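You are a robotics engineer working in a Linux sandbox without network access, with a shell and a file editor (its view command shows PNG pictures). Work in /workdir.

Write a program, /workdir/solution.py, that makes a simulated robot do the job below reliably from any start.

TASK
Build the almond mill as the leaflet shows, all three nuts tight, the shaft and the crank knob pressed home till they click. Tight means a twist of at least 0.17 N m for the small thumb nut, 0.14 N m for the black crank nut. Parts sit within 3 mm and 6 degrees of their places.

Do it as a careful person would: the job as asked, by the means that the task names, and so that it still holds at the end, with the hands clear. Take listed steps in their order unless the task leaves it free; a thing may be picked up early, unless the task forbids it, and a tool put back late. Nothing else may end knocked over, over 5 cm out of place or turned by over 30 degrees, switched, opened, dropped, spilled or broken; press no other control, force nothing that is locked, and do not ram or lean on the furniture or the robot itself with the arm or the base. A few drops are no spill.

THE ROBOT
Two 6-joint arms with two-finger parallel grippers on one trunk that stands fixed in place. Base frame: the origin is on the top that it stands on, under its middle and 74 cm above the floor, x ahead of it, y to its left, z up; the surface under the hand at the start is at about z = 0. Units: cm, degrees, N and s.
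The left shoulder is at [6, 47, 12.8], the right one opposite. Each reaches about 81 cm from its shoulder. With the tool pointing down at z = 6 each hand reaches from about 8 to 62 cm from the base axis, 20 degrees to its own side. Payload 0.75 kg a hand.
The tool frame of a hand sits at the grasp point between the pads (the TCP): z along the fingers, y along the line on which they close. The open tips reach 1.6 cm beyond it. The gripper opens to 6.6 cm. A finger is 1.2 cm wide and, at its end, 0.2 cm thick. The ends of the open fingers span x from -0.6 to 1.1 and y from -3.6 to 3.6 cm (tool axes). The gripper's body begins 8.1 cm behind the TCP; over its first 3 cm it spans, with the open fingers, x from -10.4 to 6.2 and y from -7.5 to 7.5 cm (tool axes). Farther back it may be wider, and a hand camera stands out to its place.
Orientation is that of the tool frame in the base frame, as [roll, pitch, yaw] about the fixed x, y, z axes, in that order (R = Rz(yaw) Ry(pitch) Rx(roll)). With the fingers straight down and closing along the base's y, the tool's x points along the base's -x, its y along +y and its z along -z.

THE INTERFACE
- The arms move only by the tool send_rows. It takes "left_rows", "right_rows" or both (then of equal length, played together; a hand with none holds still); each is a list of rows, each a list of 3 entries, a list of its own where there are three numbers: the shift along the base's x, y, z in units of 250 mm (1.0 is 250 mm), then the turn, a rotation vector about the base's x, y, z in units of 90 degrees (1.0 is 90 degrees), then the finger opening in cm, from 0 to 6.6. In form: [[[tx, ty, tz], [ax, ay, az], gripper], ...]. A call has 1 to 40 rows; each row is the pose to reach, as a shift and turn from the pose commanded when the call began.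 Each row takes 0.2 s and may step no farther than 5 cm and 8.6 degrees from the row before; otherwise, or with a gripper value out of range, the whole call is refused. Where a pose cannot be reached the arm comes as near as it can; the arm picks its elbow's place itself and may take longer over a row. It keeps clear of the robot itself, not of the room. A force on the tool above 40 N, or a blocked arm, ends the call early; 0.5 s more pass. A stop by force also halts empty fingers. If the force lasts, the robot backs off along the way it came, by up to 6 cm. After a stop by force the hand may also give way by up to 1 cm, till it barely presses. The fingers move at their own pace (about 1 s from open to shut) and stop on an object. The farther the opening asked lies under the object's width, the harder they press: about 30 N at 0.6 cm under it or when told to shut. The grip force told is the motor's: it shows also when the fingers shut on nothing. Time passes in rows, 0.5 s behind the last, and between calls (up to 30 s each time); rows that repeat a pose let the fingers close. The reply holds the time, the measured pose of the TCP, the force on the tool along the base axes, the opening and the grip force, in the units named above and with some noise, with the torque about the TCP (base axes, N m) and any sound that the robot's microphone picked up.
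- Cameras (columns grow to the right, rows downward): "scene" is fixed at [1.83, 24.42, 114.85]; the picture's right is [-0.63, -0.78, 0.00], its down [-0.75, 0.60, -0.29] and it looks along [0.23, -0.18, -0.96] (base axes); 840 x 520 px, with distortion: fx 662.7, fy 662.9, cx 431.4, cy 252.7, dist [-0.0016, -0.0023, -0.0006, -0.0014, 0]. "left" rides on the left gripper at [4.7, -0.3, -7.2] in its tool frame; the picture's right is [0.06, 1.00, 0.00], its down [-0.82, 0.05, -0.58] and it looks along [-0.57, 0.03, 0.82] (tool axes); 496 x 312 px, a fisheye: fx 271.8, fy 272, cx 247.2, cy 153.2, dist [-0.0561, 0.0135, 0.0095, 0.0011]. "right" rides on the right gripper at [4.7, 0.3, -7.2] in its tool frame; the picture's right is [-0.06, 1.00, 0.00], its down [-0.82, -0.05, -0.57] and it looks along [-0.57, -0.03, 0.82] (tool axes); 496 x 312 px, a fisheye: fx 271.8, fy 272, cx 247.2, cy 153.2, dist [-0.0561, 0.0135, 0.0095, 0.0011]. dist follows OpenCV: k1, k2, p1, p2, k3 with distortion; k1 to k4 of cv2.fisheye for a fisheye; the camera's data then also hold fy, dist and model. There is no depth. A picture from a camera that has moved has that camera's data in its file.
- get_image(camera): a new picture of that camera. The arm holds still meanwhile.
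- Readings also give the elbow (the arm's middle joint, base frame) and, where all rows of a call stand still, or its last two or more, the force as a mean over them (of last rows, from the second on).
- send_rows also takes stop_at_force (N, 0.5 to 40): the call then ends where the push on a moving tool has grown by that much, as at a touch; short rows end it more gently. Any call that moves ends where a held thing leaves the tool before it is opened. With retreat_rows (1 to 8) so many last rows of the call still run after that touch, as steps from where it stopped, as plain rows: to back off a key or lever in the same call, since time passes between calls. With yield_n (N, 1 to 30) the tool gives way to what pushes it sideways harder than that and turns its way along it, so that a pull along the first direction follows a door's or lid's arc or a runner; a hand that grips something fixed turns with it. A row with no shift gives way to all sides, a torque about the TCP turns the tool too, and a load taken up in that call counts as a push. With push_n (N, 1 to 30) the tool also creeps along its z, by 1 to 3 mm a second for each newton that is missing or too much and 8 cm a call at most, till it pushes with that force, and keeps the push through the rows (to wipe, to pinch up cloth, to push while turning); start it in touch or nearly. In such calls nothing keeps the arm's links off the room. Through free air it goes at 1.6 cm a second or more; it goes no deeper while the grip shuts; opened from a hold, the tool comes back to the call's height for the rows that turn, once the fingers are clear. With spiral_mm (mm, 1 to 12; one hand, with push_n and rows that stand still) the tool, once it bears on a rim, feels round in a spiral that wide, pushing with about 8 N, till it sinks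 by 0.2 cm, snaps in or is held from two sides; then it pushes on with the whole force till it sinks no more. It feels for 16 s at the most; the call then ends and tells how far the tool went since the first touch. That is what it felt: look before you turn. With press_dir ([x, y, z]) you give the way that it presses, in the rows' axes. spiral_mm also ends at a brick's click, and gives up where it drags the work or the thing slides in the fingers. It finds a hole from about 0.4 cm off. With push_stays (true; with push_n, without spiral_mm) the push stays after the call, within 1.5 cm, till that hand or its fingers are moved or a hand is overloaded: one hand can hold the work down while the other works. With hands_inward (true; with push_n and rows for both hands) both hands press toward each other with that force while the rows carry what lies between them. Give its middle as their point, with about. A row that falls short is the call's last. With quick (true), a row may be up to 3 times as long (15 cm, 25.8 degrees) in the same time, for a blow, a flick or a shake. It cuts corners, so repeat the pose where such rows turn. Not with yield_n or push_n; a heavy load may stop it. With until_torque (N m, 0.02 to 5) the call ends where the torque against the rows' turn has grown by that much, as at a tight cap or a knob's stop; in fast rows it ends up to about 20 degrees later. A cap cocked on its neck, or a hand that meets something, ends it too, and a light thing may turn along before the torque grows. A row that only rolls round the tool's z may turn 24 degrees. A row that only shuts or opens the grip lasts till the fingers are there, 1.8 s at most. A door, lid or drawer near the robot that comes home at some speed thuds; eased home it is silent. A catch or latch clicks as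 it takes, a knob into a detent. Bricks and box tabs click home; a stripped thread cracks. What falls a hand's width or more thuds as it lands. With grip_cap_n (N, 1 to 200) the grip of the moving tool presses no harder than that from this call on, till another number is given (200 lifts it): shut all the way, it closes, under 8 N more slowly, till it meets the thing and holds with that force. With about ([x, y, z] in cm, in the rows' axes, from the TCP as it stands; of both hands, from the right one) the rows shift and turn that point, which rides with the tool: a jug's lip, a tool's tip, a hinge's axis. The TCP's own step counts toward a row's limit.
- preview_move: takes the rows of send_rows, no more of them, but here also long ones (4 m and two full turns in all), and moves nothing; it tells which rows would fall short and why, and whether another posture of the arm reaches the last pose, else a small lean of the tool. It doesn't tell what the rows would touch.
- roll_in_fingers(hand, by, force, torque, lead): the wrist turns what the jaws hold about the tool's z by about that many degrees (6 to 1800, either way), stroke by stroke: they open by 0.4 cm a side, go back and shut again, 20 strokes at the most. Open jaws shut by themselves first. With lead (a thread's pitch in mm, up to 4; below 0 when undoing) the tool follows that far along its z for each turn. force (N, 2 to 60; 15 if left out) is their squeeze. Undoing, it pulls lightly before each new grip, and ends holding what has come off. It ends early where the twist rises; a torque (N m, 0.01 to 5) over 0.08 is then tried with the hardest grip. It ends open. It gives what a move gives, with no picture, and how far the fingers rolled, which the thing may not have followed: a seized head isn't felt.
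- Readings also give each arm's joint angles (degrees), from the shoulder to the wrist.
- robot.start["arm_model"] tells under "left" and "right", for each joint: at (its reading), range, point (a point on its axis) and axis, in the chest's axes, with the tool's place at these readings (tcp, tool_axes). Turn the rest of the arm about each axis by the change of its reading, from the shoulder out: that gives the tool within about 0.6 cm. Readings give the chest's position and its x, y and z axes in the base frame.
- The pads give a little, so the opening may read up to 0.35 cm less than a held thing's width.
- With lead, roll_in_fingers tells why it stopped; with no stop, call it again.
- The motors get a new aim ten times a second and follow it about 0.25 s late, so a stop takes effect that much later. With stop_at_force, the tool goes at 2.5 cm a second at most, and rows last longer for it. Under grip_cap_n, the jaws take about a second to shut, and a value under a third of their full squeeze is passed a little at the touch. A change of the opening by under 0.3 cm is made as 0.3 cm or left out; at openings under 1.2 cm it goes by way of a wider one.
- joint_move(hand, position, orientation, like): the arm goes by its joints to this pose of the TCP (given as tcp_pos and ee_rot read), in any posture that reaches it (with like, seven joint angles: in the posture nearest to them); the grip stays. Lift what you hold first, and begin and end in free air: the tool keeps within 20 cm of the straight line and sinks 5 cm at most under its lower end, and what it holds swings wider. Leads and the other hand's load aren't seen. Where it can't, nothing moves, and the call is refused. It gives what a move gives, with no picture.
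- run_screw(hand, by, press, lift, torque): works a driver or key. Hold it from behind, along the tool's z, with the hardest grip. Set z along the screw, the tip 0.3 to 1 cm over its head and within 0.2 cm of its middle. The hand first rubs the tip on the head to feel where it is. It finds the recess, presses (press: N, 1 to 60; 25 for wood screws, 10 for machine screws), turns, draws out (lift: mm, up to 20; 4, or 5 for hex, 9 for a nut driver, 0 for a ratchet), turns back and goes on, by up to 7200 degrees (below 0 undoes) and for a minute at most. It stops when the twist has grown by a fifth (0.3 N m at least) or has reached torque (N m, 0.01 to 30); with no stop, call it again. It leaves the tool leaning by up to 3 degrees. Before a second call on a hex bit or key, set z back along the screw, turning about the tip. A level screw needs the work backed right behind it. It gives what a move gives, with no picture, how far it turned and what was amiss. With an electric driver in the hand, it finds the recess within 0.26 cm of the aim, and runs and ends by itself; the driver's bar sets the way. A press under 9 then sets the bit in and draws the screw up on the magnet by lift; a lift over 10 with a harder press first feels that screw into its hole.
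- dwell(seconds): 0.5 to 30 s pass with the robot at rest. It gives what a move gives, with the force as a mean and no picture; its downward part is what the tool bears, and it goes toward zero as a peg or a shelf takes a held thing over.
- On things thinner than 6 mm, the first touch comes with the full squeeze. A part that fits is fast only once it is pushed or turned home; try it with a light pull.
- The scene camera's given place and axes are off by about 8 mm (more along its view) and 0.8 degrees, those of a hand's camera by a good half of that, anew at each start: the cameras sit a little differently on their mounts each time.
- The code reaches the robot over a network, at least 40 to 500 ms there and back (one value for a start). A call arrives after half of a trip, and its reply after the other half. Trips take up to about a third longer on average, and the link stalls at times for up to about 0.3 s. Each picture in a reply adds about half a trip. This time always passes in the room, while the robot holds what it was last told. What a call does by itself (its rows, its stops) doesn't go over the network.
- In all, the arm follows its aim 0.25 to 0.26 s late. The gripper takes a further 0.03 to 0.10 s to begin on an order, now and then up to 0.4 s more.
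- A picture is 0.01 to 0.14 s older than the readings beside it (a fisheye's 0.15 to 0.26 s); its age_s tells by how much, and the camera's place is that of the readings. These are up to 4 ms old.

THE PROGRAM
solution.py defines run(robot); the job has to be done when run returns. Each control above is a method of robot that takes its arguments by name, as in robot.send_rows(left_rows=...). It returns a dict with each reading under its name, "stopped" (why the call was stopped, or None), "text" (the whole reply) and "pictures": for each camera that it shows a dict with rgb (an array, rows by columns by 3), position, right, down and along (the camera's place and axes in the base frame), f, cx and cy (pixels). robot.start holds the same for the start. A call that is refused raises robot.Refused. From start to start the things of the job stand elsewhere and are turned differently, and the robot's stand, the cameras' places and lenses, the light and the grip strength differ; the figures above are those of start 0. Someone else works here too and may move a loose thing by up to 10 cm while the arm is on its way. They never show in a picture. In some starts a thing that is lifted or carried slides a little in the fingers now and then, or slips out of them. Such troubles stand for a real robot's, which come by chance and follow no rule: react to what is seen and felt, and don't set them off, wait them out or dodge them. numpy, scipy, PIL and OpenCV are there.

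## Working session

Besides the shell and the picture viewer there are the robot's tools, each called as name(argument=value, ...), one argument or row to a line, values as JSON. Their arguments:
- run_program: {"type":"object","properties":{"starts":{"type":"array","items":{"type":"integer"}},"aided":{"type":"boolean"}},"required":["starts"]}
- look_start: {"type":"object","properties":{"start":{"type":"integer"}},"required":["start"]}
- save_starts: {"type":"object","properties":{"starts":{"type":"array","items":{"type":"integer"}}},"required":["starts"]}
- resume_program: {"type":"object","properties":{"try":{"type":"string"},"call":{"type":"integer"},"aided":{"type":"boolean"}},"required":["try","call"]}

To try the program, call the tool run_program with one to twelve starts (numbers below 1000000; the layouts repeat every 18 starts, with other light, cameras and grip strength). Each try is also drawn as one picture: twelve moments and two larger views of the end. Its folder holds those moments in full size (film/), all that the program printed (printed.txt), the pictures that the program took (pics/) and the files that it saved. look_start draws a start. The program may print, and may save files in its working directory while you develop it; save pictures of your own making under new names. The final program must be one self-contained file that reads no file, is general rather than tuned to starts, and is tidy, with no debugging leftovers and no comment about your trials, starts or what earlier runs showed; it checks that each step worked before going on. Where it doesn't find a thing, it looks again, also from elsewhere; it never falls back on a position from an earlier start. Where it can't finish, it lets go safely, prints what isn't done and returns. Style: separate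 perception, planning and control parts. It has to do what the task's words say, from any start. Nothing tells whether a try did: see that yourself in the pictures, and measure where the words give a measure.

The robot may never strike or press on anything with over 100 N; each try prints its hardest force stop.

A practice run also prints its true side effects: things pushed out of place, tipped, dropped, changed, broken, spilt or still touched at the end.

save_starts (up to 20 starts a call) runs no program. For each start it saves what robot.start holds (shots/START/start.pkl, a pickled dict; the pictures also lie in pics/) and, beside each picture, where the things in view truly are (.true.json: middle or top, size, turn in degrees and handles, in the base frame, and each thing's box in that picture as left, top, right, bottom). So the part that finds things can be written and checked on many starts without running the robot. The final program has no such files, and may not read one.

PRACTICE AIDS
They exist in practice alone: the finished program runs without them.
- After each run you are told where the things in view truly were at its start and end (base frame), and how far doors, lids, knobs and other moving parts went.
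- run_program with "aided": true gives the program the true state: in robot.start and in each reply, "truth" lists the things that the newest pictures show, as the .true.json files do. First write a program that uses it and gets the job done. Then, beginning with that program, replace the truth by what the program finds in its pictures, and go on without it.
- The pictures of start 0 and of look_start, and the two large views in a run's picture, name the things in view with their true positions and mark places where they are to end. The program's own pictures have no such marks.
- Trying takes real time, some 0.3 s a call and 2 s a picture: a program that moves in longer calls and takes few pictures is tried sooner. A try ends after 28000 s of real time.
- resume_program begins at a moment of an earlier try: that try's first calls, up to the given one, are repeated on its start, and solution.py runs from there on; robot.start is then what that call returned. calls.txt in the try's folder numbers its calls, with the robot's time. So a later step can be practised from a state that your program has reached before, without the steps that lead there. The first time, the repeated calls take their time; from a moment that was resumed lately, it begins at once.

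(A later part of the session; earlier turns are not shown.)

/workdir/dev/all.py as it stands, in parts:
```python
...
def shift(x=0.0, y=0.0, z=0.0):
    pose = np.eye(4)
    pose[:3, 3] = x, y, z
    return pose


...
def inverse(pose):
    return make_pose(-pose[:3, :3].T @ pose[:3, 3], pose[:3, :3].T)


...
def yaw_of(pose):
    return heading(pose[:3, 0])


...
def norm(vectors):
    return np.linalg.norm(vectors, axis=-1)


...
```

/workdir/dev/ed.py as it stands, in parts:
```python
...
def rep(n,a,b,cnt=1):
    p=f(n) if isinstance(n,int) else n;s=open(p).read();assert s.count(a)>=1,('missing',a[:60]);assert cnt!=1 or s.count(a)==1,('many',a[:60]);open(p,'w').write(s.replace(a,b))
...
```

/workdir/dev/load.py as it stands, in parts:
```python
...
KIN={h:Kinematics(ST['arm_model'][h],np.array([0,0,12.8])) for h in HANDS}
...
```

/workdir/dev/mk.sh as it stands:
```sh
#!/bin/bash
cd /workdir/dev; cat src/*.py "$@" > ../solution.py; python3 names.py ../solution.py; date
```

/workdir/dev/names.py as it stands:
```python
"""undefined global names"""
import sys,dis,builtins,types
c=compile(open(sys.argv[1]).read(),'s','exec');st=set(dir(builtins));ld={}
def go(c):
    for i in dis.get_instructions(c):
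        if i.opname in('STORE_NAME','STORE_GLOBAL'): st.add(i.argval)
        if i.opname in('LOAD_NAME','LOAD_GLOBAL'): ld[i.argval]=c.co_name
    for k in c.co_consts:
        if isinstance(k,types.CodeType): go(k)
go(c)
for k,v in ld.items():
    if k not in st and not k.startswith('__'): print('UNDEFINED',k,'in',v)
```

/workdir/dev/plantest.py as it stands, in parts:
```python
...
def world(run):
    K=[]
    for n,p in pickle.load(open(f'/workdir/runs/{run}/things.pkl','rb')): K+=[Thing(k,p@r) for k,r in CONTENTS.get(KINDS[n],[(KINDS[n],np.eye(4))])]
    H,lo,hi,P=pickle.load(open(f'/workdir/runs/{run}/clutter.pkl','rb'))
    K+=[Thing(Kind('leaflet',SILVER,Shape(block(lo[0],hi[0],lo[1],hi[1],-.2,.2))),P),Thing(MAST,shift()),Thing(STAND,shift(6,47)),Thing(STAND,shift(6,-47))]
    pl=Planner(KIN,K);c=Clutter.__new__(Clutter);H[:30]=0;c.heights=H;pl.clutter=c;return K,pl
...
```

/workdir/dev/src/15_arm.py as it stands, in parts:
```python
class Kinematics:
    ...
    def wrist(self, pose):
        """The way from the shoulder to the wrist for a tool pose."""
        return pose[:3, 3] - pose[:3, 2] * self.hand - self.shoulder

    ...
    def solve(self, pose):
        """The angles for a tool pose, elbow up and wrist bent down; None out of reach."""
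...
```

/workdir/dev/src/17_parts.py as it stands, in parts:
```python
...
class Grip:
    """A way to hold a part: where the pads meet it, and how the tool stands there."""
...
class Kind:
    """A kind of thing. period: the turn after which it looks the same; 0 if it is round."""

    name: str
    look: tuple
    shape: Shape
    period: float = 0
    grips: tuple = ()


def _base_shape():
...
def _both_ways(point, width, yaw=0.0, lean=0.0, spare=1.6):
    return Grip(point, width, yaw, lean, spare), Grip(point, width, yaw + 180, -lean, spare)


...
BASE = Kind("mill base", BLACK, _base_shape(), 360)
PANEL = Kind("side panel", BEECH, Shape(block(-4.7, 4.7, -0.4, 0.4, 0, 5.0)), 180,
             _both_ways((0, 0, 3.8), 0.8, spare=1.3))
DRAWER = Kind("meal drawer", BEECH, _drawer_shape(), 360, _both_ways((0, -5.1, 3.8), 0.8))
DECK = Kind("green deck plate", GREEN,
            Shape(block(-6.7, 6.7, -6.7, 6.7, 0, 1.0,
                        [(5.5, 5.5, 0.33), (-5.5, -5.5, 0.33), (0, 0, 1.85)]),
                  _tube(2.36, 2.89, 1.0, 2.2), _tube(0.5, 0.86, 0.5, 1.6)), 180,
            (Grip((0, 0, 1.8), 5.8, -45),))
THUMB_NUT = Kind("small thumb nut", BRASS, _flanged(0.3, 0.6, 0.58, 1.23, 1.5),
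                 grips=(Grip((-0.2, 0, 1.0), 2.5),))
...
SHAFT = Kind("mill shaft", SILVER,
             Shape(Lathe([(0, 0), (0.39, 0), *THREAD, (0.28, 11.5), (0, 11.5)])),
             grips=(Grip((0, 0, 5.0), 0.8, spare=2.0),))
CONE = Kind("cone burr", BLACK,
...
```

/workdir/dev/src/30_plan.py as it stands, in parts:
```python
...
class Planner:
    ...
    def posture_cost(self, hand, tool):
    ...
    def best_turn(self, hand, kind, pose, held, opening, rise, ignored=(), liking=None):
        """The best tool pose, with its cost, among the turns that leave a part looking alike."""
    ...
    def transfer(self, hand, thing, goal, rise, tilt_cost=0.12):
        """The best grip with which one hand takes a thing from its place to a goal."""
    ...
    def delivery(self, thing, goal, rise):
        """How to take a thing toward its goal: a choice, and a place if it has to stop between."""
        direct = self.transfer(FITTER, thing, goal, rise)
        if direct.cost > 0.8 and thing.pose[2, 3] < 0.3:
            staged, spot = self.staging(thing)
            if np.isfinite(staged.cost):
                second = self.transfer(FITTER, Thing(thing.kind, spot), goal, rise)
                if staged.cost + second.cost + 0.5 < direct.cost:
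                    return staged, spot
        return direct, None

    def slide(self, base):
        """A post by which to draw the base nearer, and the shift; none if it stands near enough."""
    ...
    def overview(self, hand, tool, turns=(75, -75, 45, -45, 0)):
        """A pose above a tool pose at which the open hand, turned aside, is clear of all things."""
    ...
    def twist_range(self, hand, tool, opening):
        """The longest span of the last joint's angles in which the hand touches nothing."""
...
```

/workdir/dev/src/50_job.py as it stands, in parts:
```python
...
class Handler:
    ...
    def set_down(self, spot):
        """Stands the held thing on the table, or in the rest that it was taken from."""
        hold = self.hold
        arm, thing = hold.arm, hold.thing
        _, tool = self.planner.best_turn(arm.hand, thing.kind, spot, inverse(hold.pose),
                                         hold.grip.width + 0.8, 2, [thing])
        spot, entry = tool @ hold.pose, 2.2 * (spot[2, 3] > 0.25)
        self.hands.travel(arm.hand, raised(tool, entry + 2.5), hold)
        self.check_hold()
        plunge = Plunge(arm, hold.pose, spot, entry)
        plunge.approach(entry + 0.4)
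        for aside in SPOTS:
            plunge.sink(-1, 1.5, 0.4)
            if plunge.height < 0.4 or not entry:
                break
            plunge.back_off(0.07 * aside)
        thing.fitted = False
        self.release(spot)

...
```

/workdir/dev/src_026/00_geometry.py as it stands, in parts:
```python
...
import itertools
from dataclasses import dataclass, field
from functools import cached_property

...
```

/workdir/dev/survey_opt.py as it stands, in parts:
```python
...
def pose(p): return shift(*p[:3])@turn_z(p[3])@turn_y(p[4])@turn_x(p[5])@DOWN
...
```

```bash
cd /workdir/dev; cat harness.py plantest.py lg.sh ed.py vm.py load.py
```

```text
# ---- development harness ----
import pickle as _pk, time as _time, os as _os
np.set_printoptions(precision=2,suppress=True,linewidth=170)
_LOG=open('log.txt','w'); _N=[0]; TRUTH=[]
def log(*a): print('[%d]'%_N[0],*a,file=_LOG,flush=True)
_call=Link.call
def _c(self,control,**k):
    r=_call(self,control,**k); _N[0]+=1
    if r.get('truth'): TRUTH[:]=r['truth']
    with open('calls.pkl','ab') as f: _pk.dump((_N[0],control,k,{a:b for a,b in r.items() if a not in('pictures','truth','arm_model')},_ORD[:]),f)
    _ORD[:]=[]
    if control!='get_image':
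        h=k.get('hand') or ('left' if 'left_rows' in k else 'right')
        extra=[l for l in r['text'].split('\n') if not l.startswith(('left_','right_','chest','time_s','left joints','right joints'))]
        log('   .',control[:4],h[0],len(k.get(h+'_rows',())),{a:b for a,b in k.items() if 'rows' not in a and a!='hand'} or '','t',r['time_s'],r[h+'_tcp_pos'],'F',r[h+'_wrist_force'],'Tz',r[h+'_ft_torque'][2],'w',r[h+'_gripper_width'],r[h+'_grip_force'],*extra)
    return r
Link.call=_c
_ORD=[];_sd=Arm._send
def _s(self,orders,**k): _ORD[:]=[np.array(orders),self.bias,self.calibration.joints];return _sd(self,orders,**k)
Arm._send=_s
_vi=View.__init__
def _v(self,picture,calibration,*a):
    _vi(self,picture,calibration,*a); self.n=_N[0]
    _pk.dump((picture,calibration.joints,calibration.mount,calibration.kinematics and calibration.kinematics.sign,a,list(TRUTH)),open('v%d.pkl'%_N[0],'wb'))
View.__init__=_v
def truth(kind,near=None):
    c=[t for t in TRUTH if t['name']==kind.name]
    if not c: return None
    t=min(c,key=lambda t:norm(np.array(t['centre'])-near[:3,3]) if near is not None else 0)
    return t['centre'],t['yaw'],t['tilt']
def show(kind,pose): return '%s yaw %.1f tilt %.1f'%(apply(pose,(0,-.8,2.35) if kind is DRAWER else kind.shape.middle),yaw_of(pose),tilt_of(pose))
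_li=Link.__init__
def _l(self,robot):
    _li(self,robot)
    if 'arm_model' not in self.readings: log('no arm model');self.readings['arm_model']=_pk.load(open('/workdir/shots/0/start.pkl','rb'))['arm_model']
    TRUTH[:]=robot.start.get('truth') or []
Link.__init__=_l
_KINDS={k.name:k for k in list(globals().values()) if isinstance(k,Kind)}
def mark(view,kind,pose):
    with open('marks.pkl','ab') as f: _pk.dump((view.n,kind.name,pose),f)
_ARM=('ordered_opening','lead','bias','order','anchored')
def checkpoint(b):
    d=dict(time=b.link.readings['time_s'],tcp=b.link.readings['left_tcp_pos'],n=_N[0],done=len(b.done),away=b.hands.away,clutter=b.planner.clutter.heights,model=b.link.readings['arm_model'],
      things=[(t.kind.name,t.pose,t.fitted,t in b.mill.parts.values(),t.kind.shape.low,t.kind.shape.high) for t in b.things],
      arms={h:([getattr(a,k) for k in _ARM],a.calibration.joints,a.calibration.mount) for h,a in b.hands.arms.items()})
    _pk.dump(d,open('state_%02d_%d.pkl'%(len(b.done),_N[0]),'wb'));log('CHECKPOINT',len(b.done),'cpu %.0f'%_time.process_time(),_time.strftime('%H:%M:%S'))
def resume(b):
    import glob
    r=b.link.readings
    if r['time_s']<1: return False
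    ds=[_pk.load(open(f,'rb')) for f in glob.glob('/workdir/runs/*/state_*.pkl')]
    d=min(ds,key=lambda d:norm(np.array(d['tcp'])-r['left_tcp_pos'])+abs(d['time']-r['time_s'])/50);_N[0]=d['n']
    log('RESUME',d['done'],d['time'],r['time_s'],d['tcp'],r['left_tcp_pos'])
    b.done[:]=LEAFLET[:d['done']];b.hands.away=d['away'];c=b.planner.clutter=Clutter.__new__(Clutter);c.heights=d['clutter']
    for n,p,f,m,lo,hi in d['things']:
        t=Thing(_KINDS.get(n) or Kind(n,SILVER,Shape(block(lo[0],hi[0],lo[1],hi[1],lo[2],hi[2]))),p,f);b.things.append(t)
        if m: b.mill.parts[t.kind]=t
        if n=='leaflet': b.scout.screens=[t]
    for h,(v,j,m) in d['arms'].items():
        a=b.hands.arms[h];a.calibration.joints,a.calibration.mount=j,m
        for k,x in zip(_ARM,v): setattr(a,k,x)
    b.go_on();return True
_START=int(_os.getcwd().split('start')[1].split('_')[0])
from load import *
from multiprocessing import Pool
def world(run):
    K=[]
    for n,p in pickle.load(open(f'/workdir/runs/{run}/things.pkl','rb')): K+=[Thing(k,p@r) for k,r in CONTENTS.get(KINDS[n],[(KINDS[n],np.eye(4))])]
    H,lo,hi,P=pickle.load(open(f'/workdir/runs/{run}/clutter.pkl','rb'))
    K+=[Thing(Kind('leaflet',SILVER,Shape(block(lo[0],hi[0],lo[1],hi[1],-.2,.2))),P),Thing(MAST,shift()),Thing(STAND,shift(6,47)),Thing(STAND,shift(6,-47))]
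    pl=Planner(KIN,K);c=Clutter.__new__(Clutter);H[:30]=0;c.heights=H;pl.clutter=c;return K,pl
def one(s):
    K,pl=world(f'023_start{s}');o=[];t0=time.time();fit={BASE:[t for t in K if t.kind is BASE][0]}
    for st in LEAFLET:
        c=[t for t in K if t.kind is st.kind and not t.fitted]
        if not c: continue
        goal=fit[st.guide].pose@st.seat
        (ch,spot),t=min([(pl.delivery(t,goal,st.rise+2.5),t) for t in c],key=lambda x:x[0][0].cost);x=f'{st.kind.name.split()[-1][:4]}:'
        if spot is not None:
            t.pose=spot;x+=f'{ch.hand[0]}{ch.tilt or ""}'+(f'!{ch.cost:.1f}' if ch.cost>1.2 else '')+'>';ch,spot=pl.delivery(t,goal,st.rise+2.5)
        x+=f'{ch.cost:.1f}'+(f'/{ch.tilt}' if ch.tilt else '')+('AGAIN' if spot is not None else '')
        if ch.cost>1.2 or ch.tilt or '!' in x: o.append(x)
        t.pose=goal;t.fitted=True;fit[t.kind]=t
    return f'{s} {time.time()-t0:.0f}s '+' '.join(o)
if __name__=='__main__':
  with Pool(2) as p:
    for o in p.imap(one,range(18,30)): print(o)
#!/bin/bash
# lg.sh run_start pattern [from to] [width]
awk -F'[][]' -v a=${3:-0} -v b=${4:-99999} '$2>=a && $2<=b' /workdir/runs/${1%_*}_start${1#*_}/log.txt | grep -aE "$2" | sed -E 's/  +/ /g; s/\[ /[/g; s/ \]/]/g; s/([^0-9])0\./\1./g' | cut -c1-${5:-170}
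import glob
def f(n): return glob.glob(f'/workdir/dev/src/{n}_*.py')[0]
def rep(n,a,b,cnt=1):
    p=f(n) if isinstance(n,int) else n;s=open(p).read();assert s.count(a)>=1,('missing',a[:60]);assert cnt!=1 or s.count(a)==1,('many',a[:60]);open(p,'w').write(s.replace(a,b))
def span(n,a,b,new):
    p=f(n) if isinstance(n,int) else n;s=open(p).read();assert s.count(a)==1,(s.count(a),a);i=s.index(a);j=s.index(b,i+1) if b else len(s);open(p,'w').write(s[:i]+new+s[j:])
from load import *
def marks(run):
    f=open(rundir(run)+'/marks.pkl','rb');M=[]
    try:
        while 1: M.append(pickle.load(f))
    except EOFError: return M
if __name__=='__main__':
    # vm.py run:n,n,.. [z=1.5] [cols=2] [crop=idx] [raw=1]
    o=dict(a.split('=') for a in sys.argv[1:] if '=' in a);ims=[]
    for a in sys.argv[1:]:
        if '=' in a: continue
        run,ns=a.split(':');M=marks(run)
        for n in map(int,ns.split(',')):
            v=view(run,n);it=[(KINDS[k].shape,p) for m,k,p in M if m==n]
            kw=dict(crop=int(o['crop']),size=int(o.get('size',500)),pad=int(o.get('pad',20))) if 'crop' in o else dict(z=float(o.get('z',1.5)))
            im=np.ascontiguousarray(overlay(v,it,draw='raw' not in o,**kw));cv2.putText(im,f'{run[4:]}:{n}',(4,14),0,.45,(255,255,0),1);ims.append(im)
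    mont(ims,int(o.get('cols',2)),1)
import os
os.environ.setdefault('OMP_NUM_THREADS','1')
import glob,pickle,sys,time,json
exec(compile(''.join(open(f).read() for f in sorted(glob.glob('/workdir/dev/src/*.py'))),'/workdir/dev/all.py','exec'))
open('/workdir/dev/all.py','w').write(''.join(open(f).read() for f in sorted(glob.glob('/workdir/dev/src/*.py'))))
from mont import mont
np.set_printoptions(precision=2,suppress=True,linewidth=170)
ST=pickle.load(open('/workdir/shots/0/start.pkl','rb'))
KIN={h:Kinematics(ST['arm_model'][h],np.array([0,0,12.8])) for h in HANDS}
def rundir(d): return sorted(glob.glob('/workdir/runs/*'))[-1] if d=='-' else glob.glob(f'/workdir/runs/{d}_*')[0]
def oldview(run,name,cal=None):
    d=pickle.load(open(f'{rundir(run)}/{name}.pkl','rb'));h=d['cam']
    if h=='scene': return View(d['pic'],Calibration())
    q=KIN[h].angles(d[h+'_joint angles'])
    v=View(d['pic'],cal[h] if cal else Calibration(KIN[h]),q,make_pose(d[h+'_tcp_pos'],KIN[h].forward(q)[:3,:3]),d[h+'_gripper_width']);v.hand=h;v.name=name
    return v
def overlay(v,items,z=3,crop=None,gamma=.6,others=(),pad=12,size=None,draw=True):
    im=(255*(v.rgb/255.)**gamma).astype(np.uint8);P=[]
    for sh,T in items: P.append(outline(v,sh,T,[o for o in list(items)+list(others) if o[1] is not T],spacing=3).pixels)
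    x0=y0=0
    if crop is not None:
        a=v.project(apply(items[crop][1],items[crop][0].hull));c=(a.min(0)+a.max(0))/2;r=min((a.max(0)-a.min(0)).max()/2+pad,156)
        x0,y0=np.clip(c-r,0,v.size-2*r).astype(int);im=im[y0:y0+int(2*r),x0:x0+int(2*r)]
        if size: z=size/im.shape[0]
    im=cv2.resize(im,None,fx=z,fy=z,interpolation=cv2.INTER_CUBIC)
    for p,col in zip(P if draw else [],itertools.cycle([(255,0,0),(0,255,255),(255,0,255),(0,0,255)])):
        for u in p: cv2.circle(im,tuple(np.rint(((u-(x0,y0)+.5)*z-.5)*8).astype(int).tolist()),5,col,-1,cv2.LINE_AA,3)
    return im[::-1,::-1] if v.fisheye else im
def view(run,n):
    pic,j,m,sg,a,tr=pickle.load(open(f'{rundir(run)}/v{n}.pkl','rb'))
    h=None if sg is None else 'left' if sg<0 else 'right'
    v=View(pic,Calibration(KIN.get(h),j,m),*a);v.truth=tr;v.hand=h;v.n=n;return v
def views(run): return [view(run,n) for n in sorted(int(os.path.basename(f)[1:-4]) for f in glob.glob(rundir(run)+'/v*.pkl'))]
def rundir(d): return sorted(glob.glob('/workdir/runs/*'))[-1] if d=='-' else f'/workdir/runs/{d}' if '_' in d else glob.glob(f'/workdir/runs/{d}_*')[0]
KINDS={k.name:k for k in list(globals().values()) if isinstance(k,Kind)}
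def true_pose(t):
    k=KINDS[t['name']];return upright(t['centre'],t['yaw'])@shift(*-(np.array((0,-.8,2.35)) if k is DRAWER else k.shape.middle))
def truths(V):
    D={(t['name'],tuple(t['centre'])):t for v in V for t in v.truth if t['name'] in KINDS};out=[]
    for t in D.values():
        P=true_pose(t);k=KINDS[t['name']];P[2,3]=.4 if k in(PANEL,SHAFT) else 0;out.append(Thing(k,P))
    return out
def survey(run):
    V=views(run);cal={h:Calibration(KIN[h],*c) for h,c in pickle.load(open(rundir(run)+'/cal.pkl','rb')).items()}
    for v in V:
        if v.hand: v.calibrate(cal[v.hand])
    return V,cal
def dots(im,u,col=(255,0,0),z=1,r=1):
    im=np.ascontiguousarray(im)
    for p in u: cv2.circle(im,tuple(np.rint(((p+.5)*z-.5)*8).astype(int).tolist()),int(8*r),col,-1,cv2.LINE_AA,3)
    return im
def calls(run):
    f=open(rundir(run)+'/calls.pkl','rb');M=[]
    try:
        while 1: M.append(pickle.load(f))
    except EOFError: return M
def jac(k,q):
    T=k.forward(q);J=[]
    for d in 1e-3*np.eye(6):
        U=k.forward(q+d);J.append(np.r_[(U-T)[:3,3]/100/np.radians(1e-3),rotation_between(T,U)/1e-3])
    return np.array(J)
```

```bash
cd /workdir/dev; cat src/22_calibrate.py src/24_table.py
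```

```text
def finger_distances(views):
    """Each pixel's distance from the fingers' outline, at three times the pictures' size."""
    grey = np.percentile([view.rgb.mean(2) for view in views], 70, axis=0).astype(np.uint8)
    grey = cv2.resize(grey, None, fx=3, fy=3, interpolation=cv2.INTER_CUBIC)
    free = cv2.threshold(grey, 0, 1, cv2.THRESH_OTSU)[1]
    outside, inside = (cv2.distanceTransform(mask, cv2.DIST_L2, 0) for mask in (free, 1 - free))
    return cv2.GaussianBlur(outside - inside, (0, 0), 2) / 3


def finger_misfit(view, distances):
    points = np.vstack([np.linspace(*edge, 8)[1:-1] for edge in FINGER_EDGES])
    pixels = view.project(apply(view.tool, both_fingers(points, view.opening)))
    return map_coordinates(distances, 3 * pixels.T[::-1] + 1, order=1, mode="nearest", output=float)


def shared_features(views):
    """Features that pairs of views share: the views' numbers, and the ray in each camera."""
    sift = cv2.SIFT_create(contrastThreshold=0.015, enable_precise_upscale=True)
    features, numbers, rays = {}, [], []
    for number, view in enumerate(views):
        mask = cv2.erode(view.clear.astype(np.uint8), np.ones((9, 9), np.uint8))
        spots, looks = sift.detectAndCompute(cv2.cvtColor(view.rgb, cv2.COLOR_RGB2GRAY), mask)
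        fine = [index for index, spot in enumerate(spots) if spot.size < 9]
        if len(fine) > 15:
            features[number] = (view.local_rays([spots[index].pt for index in fine]),
                                unit(np.sqrt(looks[fine])))
    for pair in itertools.combinations(features, 2):
        (first, first_looks), (second, second_looks) = (features[number] for number in pair)
        unlike = 1 - first_looks @ second_looks.T
        match, least = unlike.argmin(1), np.partition(unlike, 1, axis=1)
        good = (least[:, 0] < 0.65 * least[:, 1]) & (unlike.argmin(0)[match] == range(len(match)))
        both = np.stack([first[good], second[match[good]]], 1)
        if len(both) >= 14:
            flat = (both[..., :2] / both[..., 2:]).swapaxes(0, 1).copy()
            agree = cv2.findEssentialMat(*flat, np.eye(3), cv2.RANSAC, 0.999, 0.004)[1]
            if agree is not None and agree.sum() >= max(14, len(both) / 3):
                rays.extend(both[agree.ravel() > 0])
                numbers += [pair] * int(agree.sum())
    return np.array(numbers, int).reshape(-1, 2), np.array(rays).reshape(-1, 2, 3)


def feature_misfit(views, numbers, rays):
    """By how many pixels the two rays to each shared feature miss one another."""
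    poses = np.array([view.pose for view in views])[numbers]
    first, second = np.einsum("nkij,nkj->kni", poses[..., :3, :3], rays)
    across = poses[:, 1, :3, 3] - poses[:, 0, :3, 3]
    planes = np.cross(across, first), np.cross(across, second)
    return views[0].focal[0] * (planes[0] * second).sum(1) / np.hypot(*map(norm, planes))


def robust_fit(misfit, values, spread, widths):
    """Values, expected within a spread of zero, that leave the least misfit but for outliers."""
    for width in widths:
        errors = misfit(values)
        slopes = np.array([(misfit(values + step) - errors) / 1e-3
                           for step in 1e-3 * np.eye(len(values))]).T
        step = np.zeros(len(values))
        for _ in range(4):
            weighted = slopes.T / (1 + ((errors + slopes @ step) / width) ** 2) ** 1.5
            step = -np.linalg.solve(weighted @ slopes + np.diag(spread ** -2.0),
                                    weighted @ errors + values / spread ** 2)
        values = values + step
    misfit(values)
    return values


def edge_sightings(view, thing, others):
    """Points of a thing, with the pixel and the normal of the edge that a view shows at each."""
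    fit = refine([view], *thing.body, (0.3, 0.3, 0.1, 0, 0, 0), others)
    edges = outline(view, thing.kind.shape, fit.pose, others, spacing=8.0)
    if fit.support < 0.55 or not len(edges.points):
        return None
    offsets, sure = view.edges_across(edges.pixels, edges.normals, 1.0)
    pixels = edges.pixels + edges.normals * np.take_along_axis(offsets, sure.argmax(1)[:, None], 1)
    good = sure.max(1) > 0.5
    return Outline(edges.points[good], pixels[good], edges.normals[good])


class Calibrator:
    """Fits the arms' calibrations to views: by the fingers, shared features and known things."""

    SPREAD = np.tile([1.2, 0.4, 0.4, 2.5, 1.5, 2.0] + [0.5] * 6, 2)

    def __init__(self, calibrations, views):
        self.calibrations, self.by_hand = calibrations, views
        self.views = [view for hand in HANDS for view in views[hand]]
        self.distances = {hand: finger_distances(views[hand]) for hand in HANDS}
        self.values = robust_fit(self._fingers, np.zeros(24), self.SPREAD, (30, 15, 8, 4, 2, 1))
        self.features = shared_features(self.views)
        self.values = robust_fit(self._fingers_and_features, self.values, self.SPREAD,
                                 (30, 15, 8, 4, 2, 1, 0.7, 0.7))

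    def _fingers(self, values):
        for hand, (joints, mount) in zip(HANDS, values.reshape(2, 2, 6)):
            self.calibrations[hand].joints, self.calibrations[hand].mount = joints, mount
            for view in self.by_hand[hand]:
                view.calibrate(self.calibrations[hand])
        return np.concatenate([finger_misfit(self.by_hand[hand][0], self.distances[hand])
                               for hand in HANDS])

    def _fingers_and_features(self, values):
        """The fingers count many times over, so that the features cannot outvote them."""
        return np.r_[np.tile(self._fingers(values) / 3, 40),
                     feature_misfit(self.views, *self.features)]

    def feature_points(self):
        """Where the shared features lie."""
        numbers, rays = self.features
        poses = np.array([view.pose for view in self.views])[numbers]
        first, second = np.einsum("nkij,nkj->kni", poses[..., :3, :3], rays)
        normal = np.cross(first, second)
        sure = (norm(normal) > 0.15) & (np.abs(feature_misfit(self.views, numbers, rays)) < 1)
        reach = (np.cross(poses[:, 1, :3, 3] - poses[:, 0, :3, 3], second) * normal).sum(1)
        return poses[sure, 0, :3, 3] + first[sure] * (reach[sure] / norm(normal[sure]) ** 2)[:, None]

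    def level(self, things):
        """Refits the calibrations, and the things' places, so that they stand on the table."""
        sightings = [(view, number, edges) for number, thing in enumerate(things)
                     for view in nearest_views(self.views, *thing.body, count=8)
                     if (edges := edge_sightings(view, thing, bodies_near(things, thing.pose, thing)))]
        poses = [thing.pose for thing in things]

        def misfit(values):
            errors = [self._fingers_and_features(values[:24])]
            for thing, pose, (x, y, yaw) in zip(things, poses, values[24:].reshape(-1, 3)):
                thing.pose = shift(x, y) @ pose @ turn_z(yaw * bool(thing.kind.period))
            for view, number, edges in sightings:
                pixels = view.project(apply(things[number].pose, edges.points))
                errors.append(((pixels - edges.pixels) * edges.normals).sum(1) / 1.5)
            return np.concatenate(errors)

        extra = np.ones(3 * len(things))
        self.values = robust_fit(misfit, np.r_[self.values, 0 * extra], np.r_[self.SPREAD, extra],
                                 (3, 1.5, 0.7))[:24]

CELL = 0.25
STOREY = 0.5
TABLE = ((-4.0, 70.0), (-42.0, 62.0))


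def bell(offsets):
    return np.exp(-0.5 * (offsets ** 2).sum(-1))


class TableMap:
    """What views agree on about a stretch of the table, as if seen from straight above."""

    def __init__(self, views, screens=(), bounds=TABLE):
        axes = [np.arange(*span, CELL) for span in bounds]
        self.points = np.stack(np.meshgrid(*axes, [0.0], indexing="ij"), -1)[:, :, 0]
        self.views, self._edges = views, {}
        self.masks = {view: (view.clear & ~view.covered_by(screens)).astype(np.uint8)
                      for view in views}

    def _from_above(self, view, level):
        """A view's tones on a level, and the cells that it shows there."""
        points = self.points + UP * level
        pixels = view.project(points).astype(np.float32)
        seen = cv2.remap(self.masks[view], pixels, None, cv2.INTER_NEAREST)
        seen = cv2.erode(seen, np.ones((3, 3), np.uint8)) * (unit(view.eye - points)[..., 2] > 0.5)
        return cv2.remap(view.tones, pixels, None, cv2.INTER_LINEAR), seen > 0

    @cached_property
    def looks(self):
        """Each cell's middling tones, against those of the bare table."""
        layers = []
        for view in self.views:
            tones, seen = self._from_above(view, 0.8)
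            layers.append(np.where(seen[..., None], tones - view.table_tones, np.nan))
        ranked = np.sort(layers, axis=0)
        count = np.isfinite(ranked).sum(0)
        middles = np.array([np.maximum(count - 1, 0), count]) // 2
        return np.nan_to_num(np.take_along_axis(ranked, middles, 0).mean(0))

    def edges(self, storey):
        """The edges on a level, as complex numbers with twice the angle of their normal."""
        if storey not in self._edges:
            total, weight = 0, 0.5
            for view in self.views:
                tones, seen = self._from_above(view, storey * STOREY)
                dx, dy = (cv2.Scharr(tones, cv2.CV_32F, *order) / 32 for order in ((0, 1), (1, 0)))
                doubled = ((dx + 1j * dy) ** 2).sum(2)
                total = total + seen * doubled / (np.abs(doubled) + 0.06 ** 2)
                weight = weight + seen
            self._edges[storey] = (total / weight).astype(np.complex64)
        return self._edges[storey]

    def covered(self, things, margin):
        """Mask of the cells on or near the things."""
        mask = np.zeros(self.points.shape[:2], np.uint8)
        for thing in things:
            cells = (apply(thing.pose, thing.kind.shape.hull) - self.points[0, 0])[:, 1::-1] / CELL
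            cv2.fillConvexPoly(mask, cv2.convexHull(np.rint(cells).astype(np.int32)), 1)
        return cv2.distanceTransform(1 - mask, cv2.DIST_L2, 3) * CELL <= margin

    def likeness(self, kind, known):
        """How much the ground round each cell is coloured like a kind, known things left out."""
        look = np.array(kind.look)
        leeway = np.array([0.5, 0.08, 0.1]) + np.abs(look) * (0, 0.4, 0.4)
        like = bell((self.looks - look) / leeway) * ~self.covered(known, 0.3)
        size = 1 + 2 * int(0.4 * (kind.shape.high - kind.shape.low)[:2].min() / CELL)
        return cv2.blur(like, (size, size)) * ~self.covered(known, 0.5)

    def matches(self, shape, cells, yaws):
        """How well a shape's upper edges fit with its middle on each cell, for each turn."""
        points, directions = shape.edges(1e3 * UP, 0.3 + shape.radius / 10)
        level = (np.abs(directions[:, 2]) < 0.1) & ~shape.hides(points + 0.01 * UP, 1e3 * UP)
        points, normals = points[level] - shape.middle * (1, 1, 0), directions[level] @ (1j, 1, 0)
        weights = (np.abs(normals ** 2 - normals[:, None] ** 2) < 0.7).sum(1) ** -0.5
        storeys, order = np.unique(np.rint(points[:, 2] / STOREY), return_inverse=True)
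        margin = int(shape.radius / CELL) + 2
        edges = np.array([np.pad(self.edges(storey), margin) for storey in storeys])
        strides = np.array(edges.strides) // edges.itemsize
        halves = points[:, 0] > 0, points[:, 0] <= 0
        starts = (cells + margin) @ strides[1:]
        for yaw in yaws:
            steps = np.c_[order, np.rint(apply(turn_z(yaw), points)[:, :2] / CELL).astype(int)]
            factors = normals ** 2 * np.exp(-2j * np.radians(yaw)) * weights
            yield np.minimum(*(sum(edges.take(starts + step) * complex(factor)
                                   for step, factor in zip(steps[half] @ strides, factors[half])).real
                               / weights[half].sum() for half in halves))

    def candidates(self, kind, count, known):
        """The likeliest poses of a kind beside the known things, each with its likeness."""
        shape, likeness = kind.shape, self.likeness(kind, known)
        possible = likeness > (0.3 if shape.radius > 6 and shape.height > 2.3 else 0.01)
        spots, likeness = self.points[possible], likeness[possible]
        yaws = np.arange(0, kind.period or 1, 4.0)
        scores = np.array(list(self.matches(shape, np.argwhere(possible), yaws)))
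        best, found = scores.max(0) * (1 + likeness), []
        while len(found) < count and best.max(initial=0) > 0.1:
            index = best.argmax()
            middle = upright(spots[index], yaws[scores[:, index].argmax()])
            found.append((likeness[index], middle @ shift(*-shape.middle[:2])))
            best[norm(spots - spots[index]) < max(2, shape.radius / 2)] = 0
        return found


def nearest_views(views, shape, pose, count=5):
    middle = apply(pose, shape.middle)
    shown = [view for view in views if view.shows(apply(pose, shape.hull), 0.2).mean() > 0.4]
    return sorted(shown, key=lambda view: norm(view.eye - middle))[:count]


def bodies_near(things, pose, but=None):
    return [thing.body for thing in things
            if thing is not but and flat_distance(thing.pose, pose) < 8 + thing.kind.shape.radius]


def best_quarter(views, kind, pose, others):
    """The best fit near a pose, among the quarter turns that cover about the same ground."""
    shape = kind.shape
    length, width, _ = shape.high - shape.low
    poses = [pose @ shift(*shape.middle) @ turn_z(yaw) @ shift(*-shape.middle)
             for yaw in range(0, kind.period or 1, 90 if abs(length - width) < 0.5 else 180)]
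    return max((locate(views, shape, pose, 0.6, 3 * bool(kind.period), others) for pose in poses),
               key=lambda fit: fit.support)


def recognise(table, wanted, known, least=0.5):
    """One thing for each wanted kind that the map's views show beside the known things."""
    sites, offers = [], []
    for kind in dict.fromkeys(wanted):
        count = wanted.count(kind) + (4 if kind.shape.height < 4 else 1)
        for likeness, pose in table.candidates(kind, count, known):
            views = nearest_views(table.views, kind.shape, pose)
            if views:
                fit = best_quarter(views, kind, pose, bodies_near(known, pose))
                site = next((number for number, other in enumerate(sites)
                             if flat_distance(other, fit.pose) < 1.8), len(sites))
                sites[site:site + 1] = [fit.pose]
                offers.append((kind, site, fit.support + 0.15 * likeness, fit))
    scores, poses = np.zeros((len(wanted), len(sites))), {}
    for kind, site, score, fit in sorted(offers, key=lambda offer: offer[2]):
        scores[[other is kind for other in wanted], site] = score
        poses[kind, site] = fit.pose
    return [Thing(wanted[row], poses[wanted[row], site])
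            for row, site in zip(*linear_sum_assignment(-np.maximum(scores, least))) if scores[row, site] > least]


def find_leaflet(points):
    """The leaning board on which most of the features lie, as a list of one thing or none."""
    points = points[points[:, 2] > 2]
    if len(points) < 60:
        return []
    a, b, c = np.random.default_rng(0).choice(points, (3, 200))
    normals = unit(np.cross(b - a, c - a))
    near = (np.abs(((points - a[:, None]) * normals[:, None]).sum(2)) < 0.4) & (norm(normals) > 0.5)[:, None]
    points = points[near[near.sum(1).argmax()]]
    normal = np.linalg.svd(points - points.mean(0), full_matrices=False)[2][2]
    across = unit(np.cross(UP, normal))
    pose = make_pose(points.mean(0), np.c_[across, np.cross(normal, across), normal])
    low, high = np.percentile(apply(inverse(pose), points), (0.3, 99.7), axis=0)
    board = block(low[0] - 2, high[0] + 2, -pose[2, 3] / pose[2, 1], high[1] + 2.5, -0.2, 0.2)
    return [Thing(Kind("leaflet", SILVER, Shape(board)), pose)]


class Clutter:
    """How high things may stand that are neither bare table nor known, cm by cm."""

    CORNER, STEP = np.array([-10.0, -60.0]), 1.5

    def __init__(self, views, things):
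        axes = np.arange(self.CORNER[0], 75), np.arange(self.CORNER[1], 66), np.arange(1, 14) * self.STEP
        points = np.stack(np.meshgrid(*axes, indexing="ij"), -1)
        shown = free = 0
        for view in views:
            pixels = view.project(points).astype(np.float32).reshape(len(points), -1, 2)
            masks = np.dstack([view.clear, self._accounted_for(view, things)]).astype(np.uint8)
            marks = cv2.remap(masks, pixels, None, cv2.INTER_NEAREST).reshape(*points.shape[:3], 2)
            steep = unit(view.eye - points)[..., 2] > 0.6
            shown, free = shown + marks[..., 0] * steep, free + marks[..., 1] * steep
        self.heights = np.cumprod((free <= 0.2 * shown) & (shown > 0), axis=2).sum(2) * self.STEP

    @staticmethod
    def _accounted_for(view, things):
        busy = cv2.GaussianBlur(view.edge_maps.max(0), (0, 0), 2)
        odd = ((bell((view.tones - view.table_tones) / (0.45, 0.08, 0.08)) < 0.5)
               | (busy > np.median(busy[view.clear]) + 0.22))
        known = cv2.dilate(view.covered_by(things).astype(np.uint8), np.ones((11, 11), np.uint8))
        odd = (odd & (known == 0) | ~view.clear).astype(np.uint8)
        disc = cv2.getStructuringElement(cv2.MORPH_ELLIPSE, (31, 31))
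        return cv2.morphologyEx(odd, cv2.MORPH_CLOSE, disc) == 0

    def __call__(self, points):
        """From 0 for a point clear of the clutter to 1 for a point well inside it."""
        heights = map_coordinates(self.heights, (points[:, :2] - self.CORNER).T, order=1)
        return np.clip((1.2 * heights - points[:, 2]) / 4, 0, 1)
```

```bash
cd /workdir/dev; python3 - <<'E'
from ed import *
rep('/workdir/dev/src/00_geometry.py',"from dataclasses import dataclass, field\n","from contextlib import suppress\nfrom dataclasses import dataclass, field, replace\n")
E
./mk.sh harness.py; time python3 plantest.py
```

```text
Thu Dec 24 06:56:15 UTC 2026
18 8s nut:l-25!1.6>1.4/7 shaf:5.2/35 burr:r>0.9/7 burr:1.4/7 worm:r>0.9/7 bush:2.1/15 cran:1.7/7 spac:r>0.9/7 knob:2.9/15
19 2s shaf:4.7/35
20 7s nut:1.2/7 shaf:4.8/35 burr:r35!2.3>0.9/7 burr:r>0.9/7 cran:r>1.4/7 knob:2.7/15
21 14s pane:2.5 nut:1.1/7 nut:l-25!1.3>0.0 shaf:r7>0.9/7 burr:1.4/7 burr:1.6/7 worm:r>1.3/7 brid:r>2.1 bush:r>1.3/7 cran:r!2.6>1.6 spac:r>1.1/7 nut:1.1/7 knob:1.7/-7
22 5s nut:1.1/7 shaf:5.2/35 brid:r-7>1.1/7 cran:r-25!1.8>2.2/7 knob:3.0/15
23 7s nut:1.5/7 shaf:r25!1.5>0.1 burr:0.9/7 burr:0.9/7 bush:l15!1.5>0.4 knob:2.1/15
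24 10s pane:1.4 draw:l-35!3.6>0.2 nut:2.3/15 nut:l-25!1.3>0.0 shaf:4.9/35 burr:1.2/7 burr:1.2/7 worm:1.4/7 brid:r>1.4/7 bush:r>1.1/7 cran:r>2.2/7 spac:r15>1.0/7 nut:1.0/7 knob:3.4/25
25 13s pane:2.9/-15 pane:2.0/7 nut:3.1/15 shaf:4.8/35 burr:r7>2.0/15 burr:2.0/15 worm:r>1.9/15 hopp:r>1.9 brid:r>2.8/15 bush:r>1.9/15 cran:r-7>3.6/15 spac:r>1.9/15 nut:4.8/15 knob:3.6/25
26 15s pane:1.7/7 pane:3.3/-15 nut:3.2/15 nut:l-25!1.3>0.0 shaf:5.6/35 burr:2.0/15 burr:2.0/15 worm:2.4/15 hopp:r>2.0 brid:r>2.5/15 bush:r>1.9/15 cran:r>6.5/-7 spac:r>1.9/15 nut:1.9/15 knob:4.3/25
27 11s nut:1.5/7 shaf:5.1/35 burr:0.9/7 bush:r-7>0.9/7 cran:r>1.5/7 knob:3.5/-25
28 4s draw:1.7/-7 shaf:4.7/35 knob:2.0/15
29 6s nut:1.3/7 shaf:4.9/35 worm:0.9/7 cran:r>1.3/7 nut:l-25!1.3>0.3 knob:2.3/15
real	0m52.951s
user	1m39.319s
sys	0m0.062s
```

```bash
cd /workdir/dev; cat > t.py <<'E'
from plantest import *
for s in (19,21,23):
  K,pl=world(f'023_start{s}')
  sh=[t for t in K if t.kind is SHAFT][0];b=[t for t in K if t.kind is BASE][0]
  print(s,sh.pose[:3,3],b.pose[:3,3])
  for tilt in (0,7,15,25,35):
    held=SHAFT.grips[0].tool(tilt)
    c,tool=pl.best_turn('left',SHAFT,sh.pose,held,2.8,4,[sh])
    print(tilt,c,pl.posture_cost('left',tool),norm(KIN['left'].wrist(tool)))
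E
python3 t.py
```

```text
19 [48.22 -2.58  0.33] [28.13 13.29 -0.15]
0 inf inf 66.62447727188778
7 inf inf 65.01140902343433
15 inf inf 63.18931004872555
25 2.435133171807713 1.5624078072817609 57.68031002721813
35 0.1936437145838727 0.056241040888652685 54.227809826370994
21 [42.73 -8.03  0.26] [31.02  4.55 -0.14]
0 inf inf 67.63046318394642
7 inf inf 66.2539739315547
15 inf inf 64.71142477781757
25 3.774736418719311 2.697880949318516 58.69359691778532
35 0.5476623740361868 0.22473082585436033 55.24069116987769
23 [47.73 -3.6   0.28] [33.38  9.7  -0.11]
0 inf inf 67.08634770044961
7 inf inf 65.5038245170049
15 inf inf 63.71801088019494
25 2.987925899562898 2.048715461774745 58.158003391770926
35 0.34828732754499236 0.1223440614011076 54.713560875627024
```

```bash
cd /workdir/dev; python3 - <<'E'
from ed import *
rep(17,'''    """A kind of thing. period: the turn after which it looks the same; 0 if it is round."""
''','''    """A kind of thing.

    period: the turn after which it looks the same; 0 if it is round.
    rest: how deep it stands in the rest without which it would fall over.
    """
''')
rep(17,"    grips: tuple = ()\n","    grips: tuple = ()\n    rest: float = 0.0\n")
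rep(17,"_both_ways((0, 0, 3.8), 0.8, spare=1.3))","_both_ways((0, 0, 3.8), 0.8, spare=1.3), rest=1.0)")
rep(17,"grips=(Grip((0, 0, 5.0), 0.8, spare=2.0),))","grips=(Grip((0, 0, 5.0), 0.8, spare=2.0),), rest=2.2)")
rep(30,"if direct.cost > 0.8 and thing.pose[2, 3] < 0.3:","if direct.cost > 0.8 and not thing.kind.rest:")
rep(50,"spot, entry = tool @ hold.pose, 2.2 * (spot[2, 3] > 0.25)","spot, entry = tool @ hold.pose, thing.kind.rest")
E
cat > t.py <<'E'
from plantest import *
for s in range(18,30):
  K,pl=world(f'023_start{s}')
  b=[t for t in K if t.kind is BASE][0];b.fitted=True
  post,sl=pl.slide(b)
  o=[s,b.pose[:2,3],round(yaw_of(b.pose))]
  if post is not None:
    ch=pl.transfer('left',post,sl@post.pose,5);o+=['slide',sl[:2,3],'%.1f'%ch.cost,ch.tilt];b.pose=sl@b.pose
  d=[t for t in K if t.kind is DECK][0];d.pose=b.pose@shift(z=6.6);d.fitted=True
  for a in (5.5,-5.5):
    c,tool=pl.best_turn('left',THUMB_NUT,d.pose@shift(a,a,1),THUMB_NUT.grips[0].tool(0),4,1)
    o+=['%.1f'%c,np.round(pl.twist_range('left',tool,4.1)) if KIN['left'].solve(tool) is not None else None]
    ov=pl.overview('left',tool);o+=['ov %.0f %.1f'%(yaw_of(inverse(tool)@ov),ov[2,3]-tool[2,3])]
  print(*o)
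E
python3 t.py
```

```text
18 [35.21  9.74] -81 1.5 [-153.  153.] ov -75 3.0 0.0 [-153.  153.] ov 75 3.0
19 [28.13 13.29] -74 0.0 [-153.  153.] ov -75 3.0 0.0 [-153.  153.] ov 75 3.0
20 [34.37 10.04] -90 1.2 [-153.  153.] ov 75 3.0 0.0 [-153.  153.] ov -75 3.0
21 [31.02  4.55] -162 slide [-2.71  2.66] 0.0 0 0.0 [-153.  153.] ov -75 3.0 0.0 [-153.  153.] ov -75 3.0
22 [27.75  5.65] -88 1.0 [-153.  153.] ov 75 3.0 0.0 [-153.  153.] ov -75 3.0
23 [33.38  9.7 ] -95 1.0 [-153.  153.] ov 75 3.0 0.0 [-153.  153.] ov 75 3.0
24 [34.65  7.55] -90 slide [-2.23  3.07] 0.2 0 0.3 [-153.  153.] ov -75 3.0 0.0 [-153.  153.] ov -75 3.0
25 [39.04  8.17] -102 slide [-2.46  2.89] 0.2 0 1.6 [-153.  153.] ov -75 3.0 0.0 [-153.  153.] ov 75 3.0
26 [31.98  3.13] -92 slide [-1.02  3.66] 0.2 0 1.7 [-153.  153.] ov -75 3.0 0.0 [-153.  153.] ov -75 3.0
27 [30.64  6.77] -87 1.4 [-153.  153.] ov -75 3.0 0.0 [-153.  153.] ov 75 3.0
28 [32.62 11.1 ] -83 0.2 [-153.  153.] ov -75 3.0 0.0 [-153.  153.] ov 75 3.0
29 [34.67  9.93] -90 1.3 [-153.  153.] ov 75 3.0 0.0 [-153.  153.] ov -75 3.0
```

```bash
cd /workdir/dev; ./mk.sh harness.py; df -h /workdir | tail -1; du -sh /workdir/runs
```

```text
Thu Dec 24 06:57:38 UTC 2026
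/dev/vda        252G  2.5G   79G   4% /
1.1G	/workdir/runs
```

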